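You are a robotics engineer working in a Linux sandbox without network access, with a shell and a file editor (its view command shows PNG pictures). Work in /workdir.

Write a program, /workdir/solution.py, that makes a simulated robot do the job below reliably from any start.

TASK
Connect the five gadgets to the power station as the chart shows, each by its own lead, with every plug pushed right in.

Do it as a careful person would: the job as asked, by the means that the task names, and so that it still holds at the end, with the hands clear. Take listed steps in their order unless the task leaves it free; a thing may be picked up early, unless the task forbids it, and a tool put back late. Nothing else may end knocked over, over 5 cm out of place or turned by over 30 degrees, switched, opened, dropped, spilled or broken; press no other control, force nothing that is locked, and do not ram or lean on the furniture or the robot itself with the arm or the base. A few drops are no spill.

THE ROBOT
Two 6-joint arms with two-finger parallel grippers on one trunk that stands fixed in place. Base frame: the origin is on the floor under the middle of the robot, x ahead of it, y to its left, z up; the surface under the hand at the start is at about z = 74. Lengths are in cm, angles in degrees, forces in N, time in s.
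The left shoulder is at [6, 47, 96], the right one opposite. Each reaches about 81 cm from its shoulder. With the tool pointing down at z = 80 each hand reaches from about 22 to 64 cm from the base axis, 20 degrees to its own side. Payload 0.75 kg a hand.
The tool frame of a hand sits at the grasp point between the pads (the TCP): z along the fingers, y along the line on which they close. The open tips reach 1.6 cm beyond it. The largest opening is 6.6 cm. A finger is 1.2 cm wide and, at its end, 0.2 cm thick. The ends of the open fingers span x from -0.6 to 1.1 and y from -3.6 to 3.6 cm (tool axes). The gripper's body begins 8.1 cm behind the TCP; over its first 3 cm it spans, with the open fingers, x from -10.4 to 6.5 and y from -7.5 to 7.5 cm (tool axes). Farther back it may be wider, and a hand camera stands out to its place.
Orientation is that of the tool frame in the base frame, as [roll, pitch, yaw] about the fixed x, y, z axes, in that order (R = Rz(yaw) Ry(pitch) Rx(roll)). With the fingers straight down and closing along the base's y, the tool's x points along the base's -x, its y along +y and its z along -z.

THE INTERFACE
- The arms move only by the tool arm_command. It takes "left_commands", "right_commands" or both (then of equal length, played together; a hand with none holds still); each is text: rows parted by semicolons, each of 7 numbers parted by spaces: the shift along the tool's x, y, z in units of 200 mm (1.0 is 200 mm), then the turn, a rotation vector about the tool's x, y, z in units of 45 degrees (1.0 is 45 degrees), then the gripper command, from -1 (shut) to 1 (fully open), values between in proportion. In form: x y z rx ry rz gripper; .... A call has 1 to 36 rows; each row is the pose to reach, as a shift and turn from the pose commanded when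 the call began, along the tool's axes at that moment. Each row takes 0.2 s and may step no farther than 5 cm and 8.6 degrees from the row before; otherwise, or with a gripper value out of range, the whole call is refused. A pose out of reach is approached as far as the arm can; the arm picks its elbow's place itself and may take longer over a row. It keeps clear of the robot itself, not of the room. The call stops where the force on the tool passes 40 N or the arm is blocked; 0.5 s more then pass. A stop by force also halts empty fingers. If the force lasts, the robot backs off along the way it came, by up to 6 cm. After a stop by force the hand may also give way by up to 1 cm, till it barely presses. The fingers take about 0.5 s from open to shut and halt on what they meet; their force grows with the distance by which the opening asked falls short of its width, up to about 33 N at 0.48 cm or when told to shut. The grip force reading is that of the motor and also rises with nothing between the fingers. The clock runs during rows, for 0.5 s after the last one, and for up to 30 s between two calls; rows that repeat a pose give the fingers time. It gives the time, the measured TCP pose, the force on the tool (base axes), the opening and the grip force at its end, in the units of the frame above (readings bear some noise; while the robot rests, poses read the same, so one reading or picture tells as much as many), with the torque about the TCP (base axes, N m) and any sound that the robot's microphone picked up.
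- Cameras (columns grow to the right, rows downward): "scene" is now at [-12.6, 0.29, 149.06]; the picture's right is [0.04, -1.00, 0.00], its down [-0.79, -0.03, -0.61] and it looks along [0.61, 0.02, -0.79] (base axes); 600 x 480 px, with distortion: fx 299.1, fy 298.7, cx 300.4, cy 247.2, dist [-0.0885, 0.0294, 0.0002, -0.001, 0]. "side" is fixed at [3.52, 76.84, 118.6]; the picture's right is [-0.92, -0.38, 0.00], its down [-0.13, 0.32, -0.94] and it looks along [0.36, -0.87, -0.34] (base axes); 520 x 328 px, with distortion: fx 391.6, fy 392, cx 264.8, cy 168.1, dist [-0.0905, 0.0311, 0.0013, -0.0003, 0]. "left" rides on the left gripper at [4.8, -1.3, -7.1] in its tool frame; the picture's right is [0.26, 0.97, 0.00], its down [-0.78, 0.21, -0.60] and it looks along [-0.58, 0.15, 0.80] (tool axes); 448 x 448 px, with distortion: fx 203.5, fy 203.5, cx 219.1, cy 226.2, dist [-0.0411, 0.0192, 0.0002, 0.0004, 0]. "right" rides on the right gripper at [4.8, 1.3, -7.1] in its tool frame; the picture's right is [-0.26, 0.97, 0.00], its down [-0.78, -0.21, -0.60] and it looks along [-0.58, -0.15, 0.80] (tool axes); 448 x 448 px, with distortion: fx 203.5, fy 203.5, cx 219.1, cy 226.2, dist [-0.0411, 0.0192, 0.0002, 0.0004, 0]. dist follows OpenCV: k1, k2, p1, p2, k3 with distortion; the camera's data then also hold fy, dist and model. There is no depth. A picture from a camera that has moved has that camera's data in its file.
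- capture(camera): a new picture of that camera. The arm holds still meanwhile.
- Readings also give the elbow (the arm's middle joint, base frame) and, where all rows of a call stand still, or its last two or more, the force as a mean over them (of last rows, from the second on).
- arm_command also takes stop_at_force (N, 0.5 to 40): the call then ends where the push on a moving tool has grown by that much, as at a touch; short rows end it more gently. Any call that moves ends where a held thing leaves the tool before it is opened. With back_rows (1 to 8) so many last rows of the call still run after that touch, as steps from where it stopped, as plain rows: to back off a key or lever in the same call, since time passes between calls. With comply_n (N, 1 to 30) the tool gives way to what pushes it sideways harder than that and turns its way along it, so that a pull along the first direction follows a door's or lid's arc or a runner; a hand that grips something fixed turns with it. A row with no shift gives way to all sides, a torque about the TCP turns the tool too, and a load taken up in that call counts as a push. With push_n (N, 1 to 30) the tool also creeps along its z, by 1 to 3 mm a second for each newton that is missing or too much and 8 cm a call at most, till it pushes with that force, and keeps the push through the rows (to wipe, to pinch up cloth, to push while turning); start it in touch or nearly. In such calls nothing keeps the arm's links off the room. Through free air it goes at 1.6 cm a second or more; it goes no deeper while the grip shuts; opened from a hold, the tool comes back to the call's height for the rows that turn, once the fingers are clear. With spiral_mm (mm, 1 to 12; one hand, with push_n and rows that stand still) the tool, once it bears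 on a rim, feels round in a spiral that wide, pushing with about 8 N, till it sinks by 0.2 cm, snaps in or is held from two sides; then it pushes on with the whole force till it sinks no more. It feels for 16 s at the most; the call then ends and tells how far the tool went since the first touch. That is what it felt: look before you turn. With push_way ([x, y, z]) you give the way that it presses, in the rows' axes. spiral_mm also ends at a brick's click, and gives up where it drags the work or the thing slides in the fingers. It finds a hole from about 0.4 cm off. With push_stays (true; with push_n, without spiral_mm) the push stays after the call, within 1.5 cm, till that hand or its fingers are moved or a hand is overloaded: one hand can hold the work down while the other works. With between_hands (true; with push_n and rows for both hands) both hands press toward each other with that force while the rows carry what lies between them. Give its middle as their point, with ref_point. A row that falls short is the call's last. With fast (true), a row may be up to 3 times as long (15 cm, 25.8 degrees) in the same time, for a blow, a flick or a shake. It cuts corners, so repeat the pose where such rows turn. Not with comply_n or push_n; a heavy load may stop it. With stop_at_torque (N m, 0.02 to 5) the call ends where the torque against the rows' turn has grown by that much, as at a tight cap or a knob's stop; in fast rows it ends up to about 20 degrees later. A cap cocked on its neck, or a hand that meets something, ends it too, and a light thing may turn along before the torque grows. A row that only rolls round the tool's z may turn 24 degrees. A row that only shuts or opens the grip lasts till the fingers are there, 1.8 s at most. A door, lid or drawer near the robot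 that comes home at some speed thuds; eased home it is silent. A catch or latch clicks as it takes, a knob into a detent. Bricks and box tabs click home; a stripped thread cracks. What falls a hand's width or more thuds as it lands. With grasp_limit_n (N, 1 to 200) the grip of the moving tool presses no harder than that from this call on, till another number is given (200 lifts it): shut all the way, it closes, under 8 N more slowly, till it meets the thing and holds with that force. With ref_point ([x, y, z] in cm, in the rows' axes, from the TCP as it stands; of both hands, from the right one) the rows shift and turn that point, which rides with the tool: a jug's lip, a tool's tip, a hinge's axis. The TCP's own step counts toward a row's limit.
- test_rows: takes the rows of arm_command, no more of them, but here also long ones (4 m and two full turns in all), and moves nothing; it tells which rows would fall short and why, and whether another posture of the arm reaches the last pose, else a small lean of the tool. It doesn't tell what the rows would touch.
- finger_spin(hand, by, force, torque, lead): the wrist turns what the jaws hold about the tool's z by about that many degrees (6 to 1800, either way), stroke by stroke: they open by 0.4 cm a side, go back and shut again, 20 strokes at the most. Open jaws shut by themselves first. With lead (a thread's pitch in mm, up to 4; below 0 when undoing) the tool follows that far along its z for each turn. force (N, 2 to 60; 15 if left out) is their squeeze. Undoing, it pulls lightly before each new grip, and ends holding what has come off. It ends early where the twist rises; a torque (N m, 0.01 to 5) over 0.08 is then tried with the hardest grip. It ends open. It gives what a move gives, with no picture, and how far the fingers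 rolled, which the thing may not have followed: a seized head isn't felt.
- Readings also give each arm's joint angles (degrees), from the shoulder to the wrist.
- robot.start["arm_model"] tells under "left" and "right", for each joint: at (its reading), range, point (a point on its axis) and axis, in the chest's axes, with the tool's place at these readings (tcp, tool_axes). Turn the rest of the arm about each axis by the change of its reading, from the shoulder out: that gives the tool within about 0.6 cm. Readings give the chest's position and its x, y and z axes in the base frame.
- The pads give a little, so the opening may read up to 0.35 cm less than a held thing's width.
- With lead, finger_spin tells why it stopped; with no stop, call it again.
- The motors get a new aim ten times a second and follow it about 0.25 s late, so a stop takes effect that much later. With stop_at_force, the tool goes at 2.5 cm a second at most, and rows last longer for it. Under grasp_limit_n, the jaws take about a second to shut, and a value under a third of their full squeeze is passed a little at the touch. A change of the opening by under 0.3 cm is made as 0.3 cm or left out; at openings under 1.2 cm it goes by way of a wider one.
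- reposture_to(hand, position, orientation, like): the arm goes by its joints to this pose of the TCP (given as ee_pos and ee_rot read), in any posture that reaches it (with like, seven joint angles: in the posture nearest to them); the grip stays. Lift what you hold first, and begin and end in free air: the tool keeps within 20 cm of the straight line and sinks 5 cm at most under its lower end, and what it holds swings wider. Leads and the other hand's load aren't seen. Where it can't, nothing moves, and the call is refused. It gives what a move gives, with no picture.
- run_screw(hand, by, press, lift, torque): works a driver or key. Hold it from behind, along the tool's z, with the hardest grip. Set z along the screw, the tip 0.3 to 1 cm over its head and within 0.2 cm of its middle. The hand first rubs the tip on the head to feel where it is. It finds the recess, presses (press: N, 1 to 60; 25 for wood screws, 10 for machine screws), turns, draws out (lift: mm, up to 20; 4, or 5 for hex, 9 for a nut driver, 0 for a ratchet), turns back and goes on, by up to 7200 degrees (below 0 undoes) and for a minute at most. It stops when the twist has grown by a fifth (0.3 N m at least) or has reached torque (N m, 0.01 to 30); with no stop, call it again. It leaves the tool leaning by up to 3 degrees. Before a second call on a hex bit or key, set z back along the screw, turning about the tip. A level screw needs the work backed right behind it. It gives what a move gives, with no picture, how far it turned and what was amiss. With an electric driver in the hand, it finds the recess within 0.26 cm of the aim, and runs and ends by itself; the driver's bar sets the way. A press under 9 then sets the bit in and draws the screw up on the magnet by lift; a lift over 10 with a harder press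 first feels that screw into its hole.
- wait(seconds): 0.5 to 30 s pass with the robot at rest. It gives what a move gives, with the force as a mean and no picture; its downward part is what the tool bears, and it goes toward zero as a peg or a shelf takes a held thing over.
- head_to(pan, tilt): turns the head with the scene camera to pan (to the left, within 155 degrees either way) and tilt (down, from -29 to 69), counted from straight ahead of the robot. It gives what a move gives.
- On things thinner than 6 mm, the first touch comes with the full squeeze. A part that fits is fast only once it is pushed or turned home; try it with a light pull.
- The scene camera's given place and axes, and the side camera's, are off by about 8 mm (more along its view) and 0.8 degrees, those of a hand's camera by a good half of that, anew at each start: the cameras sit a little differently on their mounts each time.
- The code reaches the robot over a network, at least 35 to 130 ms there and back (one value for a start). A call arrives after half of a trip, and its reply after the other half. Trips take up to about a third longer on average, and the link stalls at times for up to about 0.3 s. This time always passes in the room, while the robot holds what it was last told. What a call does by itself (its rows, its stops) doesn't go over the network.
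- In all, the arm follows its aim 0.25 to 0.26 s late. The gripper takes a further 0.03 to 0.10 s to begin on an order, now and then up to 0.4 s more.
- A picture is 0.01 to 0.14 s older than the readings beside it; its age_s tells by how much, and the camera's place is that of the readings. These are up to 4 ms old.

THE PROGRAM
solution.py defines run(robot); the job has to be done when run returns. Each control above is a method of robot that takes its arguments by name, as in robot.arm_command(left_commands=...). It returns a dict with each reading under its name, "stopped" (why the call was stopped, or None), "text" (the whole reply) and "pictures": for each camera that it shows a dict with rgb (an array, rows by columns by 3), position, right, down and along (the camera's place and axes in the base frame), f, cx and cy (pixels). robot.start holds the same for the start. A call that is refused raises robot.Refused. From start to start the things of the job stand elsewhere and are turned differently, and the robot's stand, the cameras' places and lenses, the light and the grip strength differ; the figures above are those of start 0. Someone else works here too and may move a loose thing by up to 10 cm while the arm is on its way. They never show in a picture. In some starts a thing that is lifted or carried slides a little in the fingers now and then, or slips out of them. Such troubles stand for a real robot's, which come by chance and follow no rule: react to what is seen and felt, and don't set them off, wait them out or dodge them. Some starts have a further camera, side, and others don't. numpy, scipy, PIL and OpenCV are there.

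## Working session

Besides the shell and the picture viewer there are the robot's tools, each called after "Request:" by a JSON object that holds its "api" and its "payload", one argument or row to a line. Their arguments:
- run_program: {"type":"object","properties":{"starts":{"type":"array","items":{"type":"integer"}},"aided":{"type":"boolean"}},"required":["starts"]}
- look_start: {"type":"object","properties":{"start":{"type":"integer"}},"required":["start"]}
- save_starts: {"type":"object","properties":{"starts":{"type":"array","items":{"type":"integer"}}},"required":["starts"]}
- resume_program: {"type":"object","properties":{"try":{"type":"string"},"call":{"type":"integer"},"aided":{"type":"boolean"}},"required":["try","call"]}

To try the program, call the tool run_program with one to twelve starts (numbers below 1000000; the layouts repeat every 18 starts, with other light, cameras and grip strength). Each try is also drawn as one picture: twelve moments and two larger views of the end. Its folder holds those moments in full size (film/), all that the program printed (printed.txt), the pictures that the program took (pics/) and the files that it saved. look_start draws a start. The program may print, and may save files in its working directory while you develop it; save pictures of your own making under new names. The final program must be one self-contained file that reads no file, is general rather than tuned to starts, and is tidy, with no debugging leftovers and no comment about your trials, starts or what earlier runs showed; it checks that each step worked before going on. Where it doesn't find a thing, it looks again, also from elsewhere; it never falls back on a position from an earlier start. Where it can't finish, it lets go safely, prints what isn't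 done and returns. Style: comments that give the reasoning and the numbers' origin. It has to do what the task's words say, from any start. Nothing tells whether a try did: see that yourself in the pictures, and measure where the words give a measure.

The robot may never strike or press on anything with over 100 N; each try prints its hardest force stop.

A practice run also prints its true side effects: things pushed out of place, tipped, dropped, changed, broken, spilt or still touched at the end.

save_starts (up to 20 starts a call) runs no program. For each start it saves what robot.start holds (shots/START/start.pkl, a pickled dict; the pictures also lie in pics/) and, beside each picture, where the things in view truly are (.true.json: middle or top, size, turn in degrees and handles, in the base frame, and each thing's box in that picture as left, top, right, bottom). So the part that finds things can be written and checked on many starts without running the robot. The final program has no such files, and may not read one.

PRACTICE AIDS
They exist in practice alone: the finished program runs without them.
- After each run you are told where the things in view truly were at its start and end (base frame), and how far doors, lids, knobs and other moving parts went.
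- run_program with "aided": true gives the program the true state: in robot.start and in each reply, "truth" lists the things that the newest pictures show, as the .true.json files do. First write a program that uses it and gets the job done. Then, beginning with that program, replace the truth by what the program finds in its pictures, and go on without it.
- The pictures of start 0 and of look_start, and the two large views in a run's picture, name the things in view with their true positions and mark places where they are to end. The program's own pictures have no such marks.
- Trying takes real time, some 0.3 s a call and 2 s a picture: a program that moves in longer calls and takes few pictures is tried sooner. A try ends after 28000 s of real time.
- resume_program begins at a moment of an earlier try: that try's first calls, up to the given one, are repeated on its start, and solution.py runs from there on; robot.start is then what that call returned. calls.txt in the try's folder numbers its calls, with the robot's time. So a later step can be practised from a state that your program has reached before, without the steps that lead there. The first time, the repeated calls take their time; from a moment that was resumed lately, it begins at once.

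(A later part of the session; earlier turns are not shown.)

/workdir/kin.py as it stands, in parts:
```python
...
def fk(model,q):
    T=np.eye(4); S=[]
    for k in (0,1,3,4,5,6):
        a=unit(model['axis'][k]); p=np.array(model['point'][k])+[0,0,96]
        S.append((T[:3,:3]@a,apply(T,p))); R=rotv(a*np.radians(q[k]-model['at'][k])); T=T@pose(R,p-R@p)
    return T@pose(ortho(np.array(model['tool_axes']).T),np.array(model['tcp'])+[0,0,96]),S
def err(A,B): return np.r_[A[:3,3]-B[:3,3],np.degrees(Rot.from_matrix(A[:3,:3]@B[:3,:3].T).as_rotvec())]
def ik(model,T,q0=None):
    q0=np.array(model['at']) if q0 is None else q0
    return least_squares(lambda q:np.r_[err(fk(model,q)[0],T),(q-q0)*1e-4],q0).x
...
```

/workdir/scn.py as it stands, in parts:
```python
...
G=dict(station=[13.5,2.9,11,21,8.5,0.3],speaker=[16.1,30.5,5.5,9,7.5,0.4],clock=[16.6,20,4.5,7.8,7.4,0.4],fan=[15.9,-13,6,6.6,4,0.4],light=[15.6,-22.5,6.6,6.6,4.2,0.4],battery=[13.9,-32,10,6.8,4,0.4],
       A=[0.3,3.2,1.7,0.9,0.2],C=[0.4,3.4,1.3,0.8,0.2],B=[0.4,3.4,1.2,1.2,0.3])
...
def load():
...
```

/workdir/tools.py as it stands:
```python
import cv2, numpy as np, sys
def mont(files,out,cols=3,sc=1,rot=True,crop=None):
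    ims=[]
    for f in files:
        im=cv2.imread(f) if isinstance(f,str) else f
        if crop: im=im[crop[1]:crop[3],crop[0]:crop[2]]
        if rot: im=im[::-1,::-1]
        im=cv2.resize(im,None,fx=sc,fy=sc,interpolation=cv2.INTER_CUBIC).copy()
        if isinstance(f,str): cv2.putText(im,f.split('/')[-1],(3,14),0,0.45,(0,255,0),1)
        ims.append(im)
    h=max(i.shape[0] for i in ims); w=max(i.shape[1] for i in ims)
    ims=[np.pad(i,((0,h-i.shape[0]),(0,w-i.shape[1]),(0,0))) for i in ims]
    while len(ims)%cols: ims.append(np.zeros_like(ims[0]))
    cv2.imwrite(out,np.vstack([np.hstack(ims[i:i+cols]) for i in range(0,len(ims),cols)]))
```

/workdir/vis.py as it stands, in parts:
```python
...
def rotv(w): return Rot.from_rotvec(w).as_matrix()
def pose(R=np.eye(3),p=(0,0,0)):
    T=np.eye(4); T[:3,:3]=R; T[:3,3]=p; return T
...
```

```bash
cd /workdir; cat runs/014_start0/printed.txt | cut -c1-200 | sed 's/  */ /g;s/array//'
```

```text
grab err [ 0.06 -0.08 -0.09 0.01 -0.19 -0.2 ]
left go [37.73 23.62 76.33] -> [38.09, 23.09, 76.89] [-179.0, 13.5, -174.6] F [2.9, -1.8, 4.3] 1.19 32.7 
yellow small plug (([-5.17, -0.1 , 0.5 ]), -90.0, 90) fk [-5.17 -0.1 0.5 ] F [2.7, -0.2, 5.6] []
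--- 0.2 0
pre fk [-0.22 0.15 -0.04] F [-14.6, 5.7, 2.9] []
touch fk [-0.02 0.1 -0.02] F [-15.1, 5.2, 4.0] []
3 (([0.13, 0.2 , 0. ]), -89.0, 90) fk [0.19 0.17 0.03] F [-15.3, 4.2, 3.9] []
--- -0.2 0
pre fk [-0.15 -0.17 0.04] F [-14.8, 6.0, 3.0] []
touch fk [ 0.08 -0.2 0.1 ] F [-14.9, 5.4, 3.1] []
3 (([ 0.13, -0.2 , 0.1 ]), -90.0, 91) fk [ 0.19 -0.23 0.04] F [-17.1, 4.7, 4.4] []
--- 0 0.2
pre fk [-0.14 -0.08 0.16] F [-11.9, 4.4, 1.5] []
touch fk [0.06 0.06 0.27] F [-14.8, 5.6, 2.6] []
3 (([0.13, 0.2 , 0.3 ]), -90.0, 92) fk [0.19 0.15 0.29] F [-13.7, 2.0, 4.3] []
--- 0 -0.2
pre fk [-0.11 0.02 -0.2 ] F [-15.7, 6.1, 3.0] []
touch fk [ 0.13 -0.05 -0.14] F [-17.0, 7.0, 5.6] []
3 (([ 0.33, -0.1 , -0.1 ]), -90.0, 93) fk [ 0.31 -0.06 -0.15] F [-16.6, 3.4, 7.1] []
--- 0.35 0
pre fk [-0.16 0.32 -0.02] F [-14.1, 6.0, 2.8] []
touch fk [ 0.13 0.27 -0.1 ] F [-15.5, 5.9, 3.2] []
3 (([0.23, 0.3 , 0. ]), -90.0, 94) fk [ 0.24 0.28 -0.02] F [-14.3, 3.3, 2.6] []
--- 0 0.35
pre fk [-0.07 0.06 0.35] F [-15.2, 6.6, 3.2] []
touch fk [0.13 0.04 0.46] F [-14.6, 6.4, 2.0] []
3 (([0.23, 0. , 0.4 ]), -90.0, 94) fk [ 0.25 -0.01 0.34] F [-20.9, 6.3, 3.7] []
--- 0 0
pre fk [-0.13 0.01 0.02] F [-14.3, 6.0, 1.5] []
touch fk [0.1 0.09 0.06] F [-14.9, 6.4, 1.7] []
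0 (([0.23, 0. , 0.1 ]), -90.0, 95) fk [0.2 0.05 0.07] F [-14.1, 5.6, 3.3] []
1 (([0.23, 0. , 0.1 ]), -90.0, 95) fk [0.2 0.03 0.05] F [-8.7, 3.0, 5.0] []
2 (([0.23, 0. , 0.1 ]), -90.0, 95) fk [ 0.22 -0.02 0.03] F [-13.5, 5.1, 5.9] []
3 (([0.23, 0. , 0.1 ]), -90.0, 95) fk [ 0.24 -0.03 -0. ] F [-13.1, 3.9, 4.8] []
4 (([0.23, 0. , 0.1 ]), -90.0, 95) fk [ 0.25 -0.05 -0.01] F [-17.9, 5.3, 4.6] []
5 (([0.23, 0. , 0. ]), -90.0, 95) fk [ 0.26 -0.06 -0.01] F [-16.8, 3.6, 6.7] []
6 (([0.23, 0. , 0. ]), -90.0, 95) fk [ 0.28 -0.07 -0.01] F [-24.4, 5.1, 4.1] []
7 (([0.23, 0. , 0. ]), -90.0, 95) fk [ 0.29 -0.08 -0.02] F [-21.2, 3.8, 3.6] []
8 (([0.23, 0. , 0. ]), -90.0, 95) fk [ 0.3 -0.08 -0.03] F [-14.0, -1.1, 4.4] []
9 (([0.33, 0. , 0. ]), -90.0, 95) fk [ 0.33 -0.09 -0.07] F [-17.8, -0.2, 4.6] []
10 (([0.33, 0. , 0. ]), -90.0, 95) fk [ 0.35 -0.09 -0.07] F [-26.9, 2.3, 1.7] []
11 (([0.53, 0. , 0. ]), -90.0, 92) fk [ 0.57 0.01 -0.02] F [-20.4, -0.4, -1.5] []
12 (([0.63, 0. , 0.1 ]), -90.0, 92) fk [ 0.63 -0.04 0.03] F [-18.1, -0.7, -1.6] []
13 (([0.63, 0. , 0.1 ]), -90.0, 92) fk [ 0.7 -0.03 0.03] F [-27.0, 2.2, -0.1] []
14 (([0.93, 0. , 0.2 ]), -90.0, 93) fk [ 0.96 -0.01 0.11] F [-11.9, -2.6, -1.2] ['heard: snap']
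end (([0.93, 0. , 0.2 ]), -90.0, 93) fk [ 0.96 -0.01 0.11] F [-11.9, -2.6, -1.2] ['heard: snap']
left go [51.23 30.25 80.18] -> [50.46, 30.07, 79.12] [-176.5, 17.0, -173.9] F [-3.4, 0.5, -4.5] 3.29 0.0 
left go [48.23 30.25 86.18] -> [48.39, 30.24, 85.25] [-176.1, 17.7, -173.4] F [15.1, -6.3, -5.6] 3.29 0.1 
free yellow small plug [49.9, 28.5, 77.0] -90.0 93 [76.5, 77.6]
grab err [ 0.1 -0.17 -0.05 -0.47 -0.08 0.15]
right go [ 37.61 -18.85 76.64] -> [37.85, -18.75, 77.11] [176.6, 14.1, 174.1] F [-1.9, -3.3, 5.0] 1.08 33.3 
red small plug (([-5.25, 0.1 , 0.5 ]), -89.0, 91) fk [-5.25 0.1 0.5 ] F [-3.0, -2.6, 5.7] []
--- 0.2 0
pre fk [-0.17 0.22 0.02] F [-14.3, -11.1, 3.1] []
touch fk [0.03 0.16 0. ] F [-14.2, -11.5, 4.5] []
3 (([0.45, 0. , 0. ]), -90.0, 90) fk [0.43 0.04 0.04] F [-3.5, 0.9, 1.8] []
--- -0.2 0
pre fk [-0.11 -0.14 -0.09] F [-14.0, -10.7, 3.1] []
touch fk [-0.06 -0.2 -0.11] F [-13.3, -10.6, 4.3] []
3 (([ 0.35, -0.2 , 0. ]), -90.0, 90) fk [ 0.3 -0.17 -0. ] F [-12.9, -7.2, 3.1] []
--- 0 0.2
pre fk [-0.17 -0.02 0.15] F [-13.1, -9.8, 4.0] []
touch fk [-0.02 -0.02 0.21] F [-13.5, -9.8, 3.3] []
3 (([ 0.25, -0.1 , 0.2 ]), -90.0, 91) fk [ 0.26 -0.08 0.24] F [-7.2, -0.2, 2.7] []
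--- 0 -0.2
pre fk [-0.12 0.04 -0.14] F [-11.8, -8.5, 3.6] []
touch fk [ 0.01 0.05 -0.2 ] F [-13.2, -10.4, 2.5] []
3 (([0.45, 0. , 0. ]), -90.0, 91) fk [ 0.4 0. -0.02] F [-13.9, -8.2, 2.6] []
--- 0.35 0
pre fk [-0.22 0.38 -0.02] F [-13.2, -11.5, 4.2] []
touch fk [0.02 0.39 0.05] F [-12.7, -10.0, 3.0] []
3 (([0.25, 0.5 , 0.1 ]), -90.0, 91) fk [0.24 0.45 0.14] F [-18.5, -11.1, 3.7] []
--- 0 0.35
pre fk [-0.1 0.04 0.34] F [-13.9, -10.4, 3.6] []
touch fk [0.13 0.03 0.29] F [-13.2, -8.9, 4.2] []
3 (([0.25, 0.1 , 0.4 ]), -90.0, 90) fk [0.25 0.06 0.34] F [-12.9, -4.6, 4.2] []
--- 0 0
pre fk [-0.15 -0.01 0.05] F [-12.9, -10.7, 2.4] []
touch fk [ 0.02 0.01 -0.01] F [-13.4, -11.4, 2.9] []
0 (([0.25, 0. , 0.1 ]), -90.0, 91) fk [ 0.19 -0.04 0.13] F [-13.4, -9.9, 3.0] []
1 (([0.25, 0. , 0.1 ]), -90.0, 90) fk [ 0.25 -0.02 0.1 ] F [-9.3, -5.2, 4.1] []
2 (([0.35, 0. , 0. ]), -90.0, 90) fk [ 0.32 -0.03 0.02] F [-12.0, -8.6, 2.4] []
3 (([0.35, 0. , 0. ]), -90.0, 90) fk [ 0.36 -0.01 0.01] F [-14.1, -9.8, 2.7] []
4 (([0.45, 0. , 0. ]), -90.0, 90) fk [ 0.43 -0.01 -0.01] F [-8.1, -3.0, 4.0] []
5 (([0.55, 0. , 0. ]), -90.0, 91) fk [ 0.53 0.01 -0.01] F [-6.6, -1.9, 3.9] []
6 (([0.55, 0. , 0. ]), -90.0, 91) fk [ 0.57 -0. -0.02] F [-18.8, -9.1, 2.3] []
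7 (([0.65, 0. , 0. ]), -90.0, 91) fk [ 0.64 -0.02 -0.02] F [-15.1, -5.1, 1.8] []
8 (([0.65, 0. , 0. ]), -90.0, 91) fk [ 0.66 -0.02 -0.01] F [-19.8, -9.2, 1.0] []
9 (([0.65, 0. , 0. ]), -90.0, 91) fk [ 0.68 -0.01 -0.01] F [-20.7, -9.5, 0.7] []
10 (([0.65, 0. , 0. ]), -90.0, 90) fk [ 0.71 -0.01 0.01] F [-22.5, -10.8, 0.6] []
11 (([0.75, 0. , 0. ]), -91.0, 90) fk [ 0.77 -0.01 0.05] F [-23.4, -11.2, 1.5] []
12 (([0.75, 0. , 0. ]), -91.0, 90) fk [ 0.8 -0.01 0.05] F [-26.0, -11.2, 0.8] []
13 (([1.15, 0. , 0.1 ]), -91.0, 91) fk [ 1.2 -0. 0.11] F [-13.9, -1.4, -0.3] ['heard: snap']
end (([1.15, 0. , 0.1 ]), -91.0, 91) fk [ 1.2 -0. 0.11] F [-13.9, -1.4, -0.3] ['heard: snap']
right go [ 50.21 -15.94 79.66] -> [49.85, -16.1, 79.09] [174.2, 16.7, 172.4] F [-8.8, -4.7, -1.5] 3.29 0.1 
right go [ 47.21 -15.94 85.66] -> [47.22, -15.92, 84.43] [174.6, 16.8, 172.5] F [14.4, 11.5, -7.2] 3.29 0.0 
free red small plug [49.5, -15.0, 77.1] -90.0 92 [76.4, 77.7]
```

```bash
cd /workdir; ls runs/014_start0/pics/*.png | xargs -n1 basename | tr '\n' ' '; python -c "
from tools import mont
import glob
L=sorted(glob.glob('runs/014_start0/pics/*_left.png'))[1:]; R=sorted(glob.glob('runs/014_start0/pics/*_right.png'))[1:]
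mont([L[0],L[6],L[12],L[-2],R[0],R[6],R[12],R[-2]],'tmp/a.png',4,1)"
```

```text
000_left.png 000_right.png 000_scene.png 000_side.png 016_left.png 018_left.png 020_left.png 022_left.png 024_left.png 027_left.png 029_left.png 031_left.png 033_left.png 035_left.png 038_left.png 040_left.png 042_left.png 050_left.png 070_left.png 091_left.png 111_left.png 131_left.png 151_left.png 167_left.png 169_left.png 171_left.png 174_left.png 176_left.png 178_left.png 180_left.png 182_left.png 185_left.png 187_left.png 189_left.png 191_left.png 193_left.png 196_left.png 198_left.png 199_left.png 202_left.png 217_right.png 219_right.png 221_right.png 223_right.png 225_right.png 227_right.png 229_right.png 231_right.png 233_right.png 235_right.png 237_right.png 240_right.png 242_right.png 248_right.png 267_right.png 286_right.png 304_right.png 322_right.png 340_right.png 355_right.png 357_right.png 359_right.png 362_right.png 364_right.png 366_right.png 368_right.png 370_right.png 372_right.png 374_right.png 376_right.png 378_right.png 380_right.png 383_right.png 384_right.png 387_right.png 
```

View /workdir/tmp/a.png

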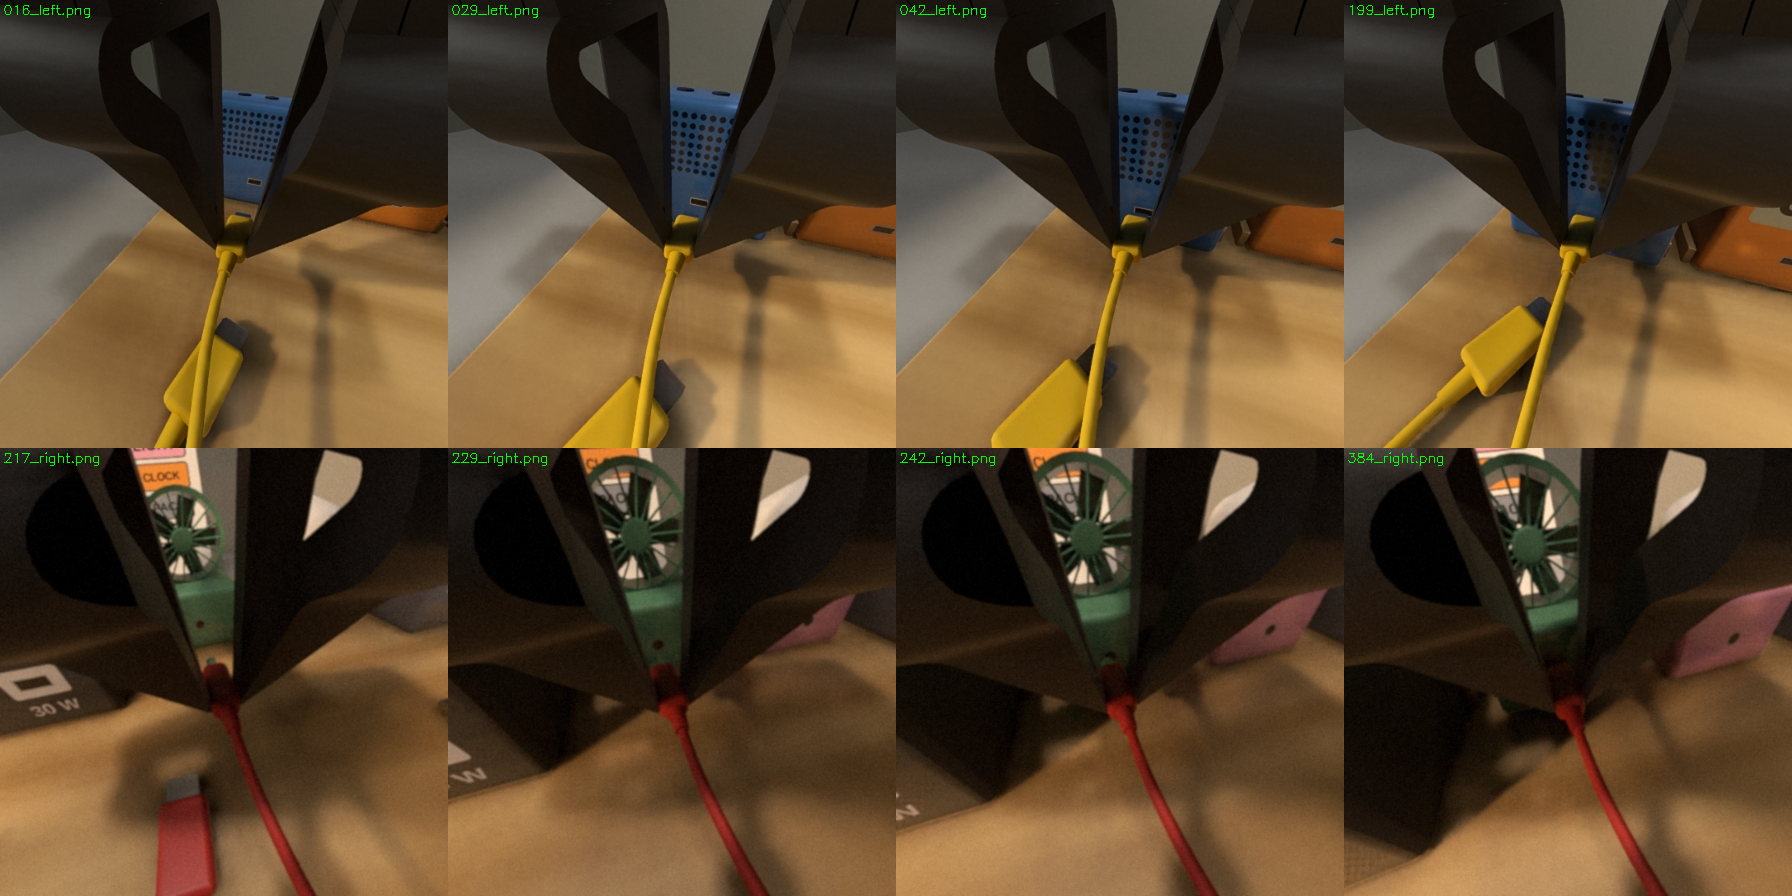

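```bash
cd /workdir; cat > tmp/k3.py <<'E'
import sys; sys.path.insert(0,'/workdir')
from kin import *
V=load(); Ts,G2=pickle.load(open('tmp/poses3.pkl','rb')); G.update(G2)
for v,T in zip(V,Ts): v.T=T
for g in range(8):
    VV=V[g*20:g*20+20]; m=pickle.load(open(f'shots/{VV[0].st}/start.pkl','rb'))['arm_model'][VV[0].hand]
    Q=[ik(m,v.tool) for v in VV]; TT=[v.B@v.T@inv(v.M) for v in VV]
    def grav(q):
        T,S=fk(m,q); pts=[S[2][1],S[4][1],T[:3,3]-8*T[:3,2]]; w=[1.,1.,1.]; first=[2,3,5]
        return np.array([sum(wi*a@np.cross(P-p,[0,0,-1]) for P,wi,f in zip(pts,w,first) if j<=f and j!=first[0]+9) for j,(a,p) in enumerate(S)])
    GR=np.array([grav(q) for q in Q]); GR=(GR-GR.mean(0))/[1,100,50,10,10,10]
    dq=np.sign(np.diff(np.array([np.delete(q,2) for q in Q]),axis=0,prepend=0))
    def res(x,mode):
        out=[]
        for t,q,gr,s in zip(TT,Q,GR,dq):
            d=x[:6]+('g' in mode)*x[9:15]*gr+('b' in mode)*x[21:27]*s
            T=pose(p=x[6:9])@fk(m,q+np.insert(d,2,0))[0]
            if 'm' in mode: T=T@pose(rotv(np.radians(x[18:21])),x[15:18])
            if 'r' in mode: T=pose(rotv(np.radians([x[27],x[28],0])),[0,0,0])@pose(p=[-40,0,-75])@T; T=pose(p=[40,0,75])@T
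            out.append(err(t,T))
        return np.array(out)
    print(VV[0].st,VV[0].hand)
    for mode in ('','m','g','b','r','mgb'):
        o=least_squares(lambda x:np.r_[(res(x,mode)*[12,12,12,3,3,3]).ravel(),x[:6]/3,x[6:9]/1,x[9:15]/1,x[15:18]/.2,x[18:21]/.5,x[21:27]/.5,x[27:]/.5],np.zeros(29),loss='soft_l1',max_nfev=12)
        print('  ',mode.ljust(4),'res',1.48*np.median(np.abs(res(o.x,mode)),0),{'':o.x[:9],'m':o.x[15:21],'g':o.x[9:15],'b':o.x[21:27],'r':o.x[27:]}.get(mode,''))
E
python tmp/k3.py; sed -n 1,40p runs/006_start0/solution.py
```

```text
0 left
        res [0.05 0.06 0.05 0.09 0.27 0.25] [ 0.95 -0.04 -0.2  -3.48 -0.75 -1.35 -0.48 -0.51 -0.67]
   m    res [0.04 0.06 0.03 0.12 0.19 0.21] [ 0.13 -0.04  0.22 -0.27 -0.3   0.42]
   g    res [0.04 0.06 0.04 0.11 0.27 0.19] [ 0.    0.27 -0.14 -0.08  0.06 -0.  ]
   b    res [0.04 0.06 0.03 0.11 0.28 0.22] [-0.01  0.01  0.    0.03  0.04  0.02]
   r    res [0.05 0.06 0.04 0.12 0.27 0.19] [ 0.03 -0.23]
   mgb  res [0.04 0.06 0.02 0.11 0.19 0.2 ] 
0 right
        res [0.11 0.07 0.04 2.65 0.44 0.61] [ 1.03  0.08  0.15 -2.41  0.6  -1.68  0.54  0.11 -0.44]
   m    res [0.03 0.04 0.05 0.28 0.17 0.19] [ 0.14  0.02  0.44  0.77  0.23 -0.05]
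   g    res [0.12 0.07 0.03 2.84 0.53 0.75] [-0.   -0.17  0.23 -0.04  0.05  0.  ]
   b    res [0.08 0.07 0.12 2.12 0.65 0.6 ] [-0.04  0.06 -0.02  0.36  0.01 -0.38]
   r    res [0.06 0.04 0.04 0.31 0.37 0.14] [-0.27  0.07]
   mgb  res [0.05 0.1  0.04 0.29 0.33 0.34] 
2 left
        res [0.04 0.05 0.03 0.22 0.18 0.18] [-0.91  0.54 -0.85  1.52  1.2  -3.79 -0.18  0.28 -0.37]
   m    res [0.03 0.04 0.02 0.18 0.19 0.12] [ 0.06 -0.01  0.2   0.04 -0.64  1.36]
   g    res [0.05 0.04 0.04 0.17 0.21 0.17] [ 0.    0.39 -0.49 -0.92 -0.66 -0.  ]
   b    res [0.17 0.08 0.04 0.46 0.27 0.54] [-0.   -0.02  0.05 -0.02 -0.17  0.03]
   r    res [0.05 0.06 0.03 0.16 0.18 0.12] [-0.21 -0.58]
   mgb  res [0.11 0.06 0.04 0.28 0.26 0.39] 
2 right
        res [0.07 0.04 0.05 0.26 0.19 0.12] [-0.35  0.21 -0.21  0.92  1.87  0.2   0.59  0.06 -0.53]
   m    res [0.03 0.04 0.03 0.28 0.21 0.12] [ 0.14  0.07  0.25  0.04 -0.08  0.01]
   g    res [0.06 0.04 0.04 0.29 0.2  0.12] [ 0.    0.14 -0.09 -0.22 -0.09 -0.  ]
   b    res [0.05 0.04 0.03 0.25 0.21 0.16] [0.   0.01 0.   0.06 0.04 0.04]
   r    res [0.07 0.04 0.05 0.28 0.2  0.12] [ 0.03 -0.13]
   mgb  res [0.04 0.04 0.03 0.28 0.19 0.15] 
3 left
        res [0.04 0.09 0.04 0.22 0.29 0.13] [-0.53  0.05  0.12  2.67  1.2  -3.08  0.66  0.05 -0.29]
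   m    res [0.03 0.04 0.03 0.18 0.19 0.13] [ 0.13  0.02  0.09 -0.17  0.77  0.06]
   g    res [0.05 0.08 0.03 0.18 0.25 0.13] [ 0.   -0.68  0.36  0.32  0.27 -0.  ]
   b    res [0.03 0.07 0.03 0.17 0.28 0.13] [ 0.03 -0.03 -0.01 -0.02  0.11 -0.  ]
   r    res [0.05 0.03 0.03 0.14 0.2  0.13] [-0.08  0.45]
   mgb  res [0.04 0.04 0.04 0.2  0.19 0.15] 
3 right
        res [0.05 0.11 0.07 0.44 0.28 0.2 ] [-0.11 -0.62  0.92  3.53  3.03  5.51  1.81 -0.2  -0.41]
   m    res [0.05 0.07 0.04 0.33 0.23 0.12] [ 0.17 -0.09  0.04  0.3   1.52  2.25]
   g    res [0.05 0.1  0.06 0.29 0.27 0.21] [ 0.   -0.98  0.32  0.65  0.75 -0.  ]
   b    res [0.08 0.09 0.08 0.66 0.31 0.38] [ 0.03  0.02 -0.01 -0.07  0.03 -0.47]
   r    res [0.28 0.11 0.07 0.5  0.41 1.45] [0.39 1.12]
   mgb  res [0.05 0.06 0.06 0.39 0.26 0.15] 
13 left
        res [0.03 0.06 0.02 0.13 0.18 0.1 ] [ 0.05  0.22 -0.23  0.11  0.36  1.05  0.08 -0.04 -0.36]
   m    res [0.03 0.05 0.03 0.16 0.15 0.11] [ 0.13  0.    0.14 -0.17  0.27 -0.03]
   g    res [0.03 0.06 0.03 0.14 0.18 0.1 ] [-0.   -0.15  0.17 -0.08  0.14  0.  ]
   b    res [0.03 0.07 0.02 0.11 0.17 0.11] [ 0.01  0.01 -0.    0.01  0.05  0.02]
   r    res [0.03 0.07 0.03 0.14 0.18 0.1 ] [-0.05  0.1 ]
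   mgb  res [0.03 0.05 0.02 0.12 0.13 0.11] 
13 right
        res [0.05 0.06 0.03 0.23 0.3  0.15] [ 0.96  0.17  0.17 -3.39  0.25  1.51  0.17  0.41 -0.38]
   m    res [0.03 0.05 0.03 0.21 0.14 0.18] [0.2  0.06 0.25 0.36 0.4  0.13]
   g    res [0.06 0.05 0.03 0.25 0.27 0.16] [-0.   -0.21  0.02  0.25  0.03 -0.  ]
   b    res [0.05 0.06 0.04 0.27 0.3  0.16] [ 0.01 -0.01  0.01 -0.01  0.03  0.03]
   r    res [0.05 0.05 0.03 0.22 0.27 0.14] [-0.08  0.17]
   mgb  res [0.03 0.05 0.03 0.21 0.14 0.15] 
import sys; sys.path.insert(0,'/workdir')
from dev import *
def run(robot):
    L=Arm(robot,'left'); R=Arm(robot,'right')
    c=np.array(truth(robot.start,'purple wide plug')['centre'])-[38.6,0.9,75.3]
    L.go([28,40,98],tilt(0),quiet=True); R.go([28,-40,98],tilt(0),quiet=True)
    robot.head_to(pan=0,tilt=50); cap(robot,'scene')
    rng=np.random.default_rng(int(abs(c[0]*100+c[1]*10)))
    for A,ys in ((L,[28,18,9,3]),(R,[-33,-24,-15,-5])):
        s=1 if A is L else -1
        A.go([30,s*25,86],tilt(0),quiet=True)
        for g in (1,0.3,-0.2,-0.6,-1):
            A.go(g=g,hold=2,quiet=True); cap(robot,A.h,'finger')
        for y in ys:
            fx=38 if abs(y)<13 or y<-30 else 42
            for p,t in (([35,y,90],10),([fx-3,y,85],20),([fx,y+rng.uniform(-2,2),81],20),([fx+1,y,79.5],30),([fx-4,y,80],rng.uniform(10,30))):
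                A.go(np.array(p)+c,tilt(t,rng.uniform(-8,8)),g=1,quiet=True); cap(robot,A.h,'view')
        A.go(A.p+[-5,0,8],quiet=True); A.go([28,s*40,98],tilt(0),quiet=True)
    save()
```

```bash
cd /workdir && ls -la && cat dev.py dev2.py vis.py
```

```text
total 100
drwxr-xr-x  8 agent agent 4096 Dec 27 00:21 .
drwxr-xr-x 22 root  root  4096 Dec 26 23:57 ..
drwxr-xr-x  2 agent agent 4096 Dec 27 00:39 __pycache__
-rw-r--r--  1 agent agent 2915 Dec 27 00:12 ba.py
-rw-r--r--  1 agent agent 1519 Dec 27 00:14 chart.py
-rw-r--r--  1 agent agent 2395 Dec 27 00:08 dev.py
-rw-r--r--  1 agent agent 1823 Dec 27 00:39 dev2.py
-rw-r--r--  1 agent agent 1054 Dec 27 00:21 dyn.py
-rw-r--r--  1 agent agent 1942 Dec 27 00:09 fing.py
-rw-r--r--  1 agent agent 2162 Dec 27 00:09 fing2.py
-rw-r--r--  1 agent agent  823 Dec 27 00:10 fing3.py
-rw-r--r--  1 agent agent 2186 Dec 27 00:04 gt.py
-rw-r--r--  1 agent agent 1989 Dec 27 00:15 kin.py
-rw-r--r--  1 agent agent  851 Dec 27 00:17 kin2.py
drwxr-xr-x  2 agent agent 4096 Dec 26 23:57 pics
-rw-r--r--  1 agent agent  906 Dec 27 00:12 rect.py
drwxr-xr-x 18 agent agent 4096 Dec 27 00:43 runs
-rw-r--r--  1 agent agent 6263 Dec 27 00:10 scn.py
drwxr-xr-x 20 agent agent 4096 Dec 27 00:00 shots
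-rw-r--r--  1 agent agent 1990 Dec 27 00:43 solution.py
drwxr-xr-x  3 agent agent 4096 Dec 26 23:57 start0
drwxr-xr-x  2 agent agent 4096 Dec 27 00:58 tmp
-rw-r--r--  1 agent agent  738 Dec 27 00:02 tools.py
-rw-r--r--  1 agent agent 3433 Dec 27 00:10 vis.py
import numpy as np, time, pickle, os
from scipy.spatial.transform import Rotation as Rot
np.set_printoptions(precision=2,suppress=True,linewidth=160)
def RM(rpy): return Rot.from_euler('xyz', rpy, degrees=True).as_matrix()
DOWN = np.diag([-1.,1.,-1.])
def tilt(a, yaw=0, roll=0):
    return Rot.from_euler('z', yaw, degrees=True).as_matrix() @Rot.from_euler('x', roll, degrees=True).as_matrix() @ Rot.from_euler('y', -a, degrees=True).as_matrix() @ DOWN
LOG=[]; LAST={}
def cap(robot,c,tag=''):
    o=robot.capture(camera=c); LOG.append((c,tag,{**LAST,**o})); return o
def truth(o,name):
    for x in o.get('truth',[]):
        if x['name']==name: return x
def save(): pickle.dump(LOG,open('log.pkl','wb'))
class Arm:
    def __init__(s, robot, h):
        s.r=robot; s.h=h; s.o=robot.start
        s.sync(); s.g=s.o[h+'_finger_gap']/3.3-1
    def sync(s):
        s.p=s.mp; s.R=s.mR
    @property
    def mp(s): return np.array(s.o[s.h+'_ee_pos'])
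    @property
    def mR(s): return RM(s.o[s.h+'_ee_rot'])
    def go(s,p=None,R=None,g=None,step=3.,hold=1,quiet=False,**kw):
        p=s.p if p is None else np.array(p,float)
        R=s.R if R is None else R; g=s.g if g is None else g
        g=float(np.clip(g,-1,1))
        d=s.R.T@(p-s.p); w=Rot.from_matrix(s.R.T@R).as_rotvec(degrees=True)
        n=max(1,int(np.ceil(max(np.linalg.norm(d)/step,np.linalg.norm(w)/7))))
        rows=[np.r_[d*min(1,(i+1)/n)/20,w*min(1,(i+1)/n)/45,g] for i in range(n+hold)]
        o=s.r.arm_command(**{s.h+'_commands':';'.join(' '.join('%.5f'%v for v in r) for r in rows)},**kw)
        LAST.update(o); s.o=o; s.p=p; s.R=R; s.g=g
        if o['stopped'] and 'now the measured' in o['stopped']: s.sync()
        if not quiet:
            print(s.h,'go',p,'->',o[s.h+'_ee_pos'],o[s.h+'_ee_rot'],'F',o[s.h+'_wrist_force'],o[s.h+'_finger_gap'],o[s.h+'_grip_force'],o['stopped'] or '')
            for l in o['text'].split('\n'):
                if not l.startswith(('time','left','right','chest','head')): print('     TXT',l)
        return o
    def settle(s,p,R,n=4,tol=0.05):
        p=np.array(p,float)
        s.go(p,R,quiet=True)
        for i in range(n):
            e=p-s.mp; w=Rot.from_matrix(R@s.mR.T).as_rotvec()
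            if np.linalg.norm(e)<tol: break
            s.go(s.p+e,Rot.from_rotvec(w).as_matrix()@s.R,quiet=True)
        print(s.h,'settle',p,'->',s.mp,s.o[s.h+'_ee_rot'],'cmd',s.p,i)
from dev import *
from vis import pose,inv,apply,rotv,unit,ortho
from kin import fk,ik,err
OFFS={'left':[1.13,0.2,-0.23,-3.53,-0.82,-1.13,-0.36,-0.42,-0.5],'right':[0.99,0.43,-0.36,-3.71,1.93,-1.82,0.26,0.45,-0.47]}
class TA(Arm):
    def corr(s,T):
        m=s.r.start['arm_model'][s.h]; x=np.array(OFFS[s.h]); q=ik(m,T,np.array(s.o[s.h+'_joint angles']))
        return pose(p=x[6:])@fk(m,q+np.insert(x[:6],2,0))[0]@inv(fk(m,q)[0])
    def true(s):
        T=pose(s.mR,s.mp); return s.corr(T)@T
    def toread(s,T):
        X=T
        for i in range(2): X=inv(s.corr(X))@T
        return X
    def tgo(s,p,R,n=0,**kw):
        X=s.toread(pose(R,p)); s.go(X[:3,3],X[:3,:3],quiet=True,**kw)
        for i in range(n): s.nudge(p,R)
    def nudge(s,p,R,gain=1,**kw):
        T=s.true(); w=Rot.from_matrix(R@T[:3,:3].T).as_rotvec()
        s.go(s.p+gain*(np.array(p)-T[:3,3]),rotv(w*gain)@s.R,quiet=True,**kw)
    def grab(s,c,yaw=0,t=20,gap=3.2):
        R=tilt(t,yaw); c=np.array([c[0],c[1],74.9])
        tip=lambda h:c+[0,0,h]-R@[0,0,1.6]
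        s.tgo(tip(5),R,g=gap/3.3-1); s.tgo(tip(1.6),R,1); s.nudge(tip(0.8),R); s.nudge(tip(0.15),R); s.nudge(tip(0.15),R)
        print('grab err',err(s.true(),pose(R,tip(0.15))))
        s.go(g=-1,hold=2); s.go(s.p+[0,0,4],quiet=True)
def pl(robot,name,c='scene',say=''):
    x=truth(cap(robot,c),name)
    if say is not None and x: print(say,name,x['centre'],x['yaw'],x['tilt'],x['foot_top_z'])
    return x
K=np.array([170,220,260,100,155,40.])
def compl(m,q,P):
    Tf,S=fk(m,q); Jp=np.array([np.cross(a,P-p) for a,p in S]).T/100; Jt=np.array([np.cross(a,Tf[:3,3]-p) for a,p in S]).T; Jr=np.array([a for a,p in S]).T
    return np.vstack([Jt,Jr])@(Jp.T/K[:,None])
def txt(o): return [l for l in o['text'].split('\n') if not l.startswith(('time','left','right','chest','head'))]
import numpy as np, cv2, itertools
from scipy.spatial.transform import Rotation as Rot
np.set_printoptions(precision=2,suppress=True,linewidth=170)
def unit(v):
    v=np.asarray(v,float); return v/np.maximum(np.linalg.norm(v,axis=-1,keepdims=True),1e-9)
def rotv(w): return Rot.from_rotvec(w).as_matrix()
def pose(R=np.eye(3),p=(0,0,0)):
    T=np.eye(4); T[:3,:3]=R; T[:3,3]=p; return T
def inv(T): return pose(T[:3,:3].T,-T[:3,:3].T@T[:3,3])
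def apply(T,P): return np.asarray(P,float)@T[:3,:3].T+T[:3,3]
def ortho(R):
    u,s,v=np.linalg.svd(R); return u@v
def sample(img,uv):
    uv=np.asarray(uv,np.float32); sh=uv.shape[:-1]; n=uv.size//2
    m=np.zeros((-(-n//1024)*1024,2),np.float32); m[:n]=uv.reshape(-1,2)
    o=cv2.remap(img,m.reshape(-1,1024,2),None,cv2.INTER_LINEAR,borderMode=cv2.BORDER_REPLICATE)
    return o.reshape((-1,)+img.shape[2:])[:n].reshape(sh+img.shape[2:])
class View:
    def __init__(s,p):
        s.rgb=np.asarray(p['rgb']); s.h,s.w=s.rgb.shape[:2]
        s.f=np.array([p['f'],p.get('fy',p['f'])]); s.c=np.array([p['cx'],p['cy']]); s.dist=np.array(p.get('dist',np.zeros(5)),float)
        s.given=pose(ortho(np.array([p['right'],p['down'],p['along']],float).T),p['position'])
        s.log=np.log(cv2.GaussianBlur(s.rgb.astype(np.float32),(0,0),0.7)+20)
    def project(s,P):
        z=np.maximum(P[...,2],0.5); x=np.clip(P[...,0]/z,-3,3); y=np.clip(P[...,1]/z,-3,3)
        k1,k2,p1,p2,k3=s.dist; r2=x*x+y*y; d=1+r2*(k1+r2*(k2+r2*k3))
        return np.stack([x*d+2*p1*x*y+p2*(r2+2*x*x),y*d+p1*(r2+2*y*y)+2*p2*x*y],-1)*s.f+s.c
    def rays(s,uv):
        K=np.array([[s.f[0],0,s.c[0]],[0,s.f[1],s.c[1]],[0,0,1]])
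        xy=cv2.undistortPoints(np.asarray(uv,float).reshape(-1,1,2),K,s.dist).reshape(-1,2)
        return np.c_[xy,np.ones(len(xy))]
    def inside(s,uv,m=3): return (uv[...,0]>m)&(uv[...,1]>m)&(uv[...,0]<s.w-1-m)&(uv[...,1]<s.h-1-m)
    def normals(s,P,T,I):
        uv=s.project(P); t=unit(s.project(P+0.02*T)-uv); n=np.stack([-t[:,1],t[:,0]],1)
        return uv,n*np.sign(np.sum(n*(s.project(P+0.02*I)-uv),1))[:,None]
    def search(s,uv,n,W,r):
        d=np.arange(-r-1.5,r+1.6,0.5)
        prof=np.einsum('nkc,nc->nk',sample(s.log,uv[:,None]+d[None,:,None]*n[:,None]),W)
        g=prof[:,4:]-prof[:,:-4]; d=d[2:-2]
        k=1+np.argmax((g*(1-0.4*(d/r)**2))[:,1:-1],1); i=np.arange(len(k))
        k=k+(g[i,k+1]>g[i,k])*(k<len(d)-2)-(g[i,k-1]>g[i,k])*(k>1)
        a,b,c=g[i,k-1],g[i,k],g[i,k+1]
        ok=(b>=a)&(b>=c)
        return d[k]+0.25*(a-c)/np.minimum(a-2*b+c,-1e-6)*ok, b*ok
HULLS=[np.array([[0.48,0.15,1.6],[-0.58,0.05,1.6],[0.48,0,1.6],[-2.5,0.55,-5.2],[1.55,1.9,-3.2],[1.9,0.6,-5.2]]),
       np.array([[1.55,1.9,-3.2],[1.7,2.8,-3.6],[1.9,3.4,-4.3],[2.0,3.6,-5.2],[2.2,4.6,-8.0],[1.9,0.5,-5.2],[-2.5,0.5,-5.2],[-2.5,0.9,-8.1],[1.9,0.8,-8.1]])]
def finger_mask(v,M,gap,grow=4):
    m=np.zeros((v.h,v.w),np.uint8); C=inv(M)
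    for s in (1,-1):
        for H in HULLS:
            P=apply(C,(H+[0,gap/2,0])*[1,s,1]); P=(P[:,None]+(P[None]-P[:,None])[...,None,:].transpose(2,0,1,3)*np.linspace(0,1,4)[:,None,None,None]).reshape(-1,3)
            uv=P[:,:2]/np.maximum(P[:,2:],0.5); r2=np.minimum((uv**2).sum(1,keepdims=True),1.2)
            uv=uv*(1+v.dist[0]*r2+v.dist[1]*r2*r2)*v.f+v.c
            cv2.fillConvexPoly(m,cv2.convexHull(np.round(uv).astype(np.int32)),1)
    return cv2.dilate(m,cv2.getStructuringElement(cv2.MORPH_ELLIPSE,(2*grow+1,)*2)) if grow else m
```

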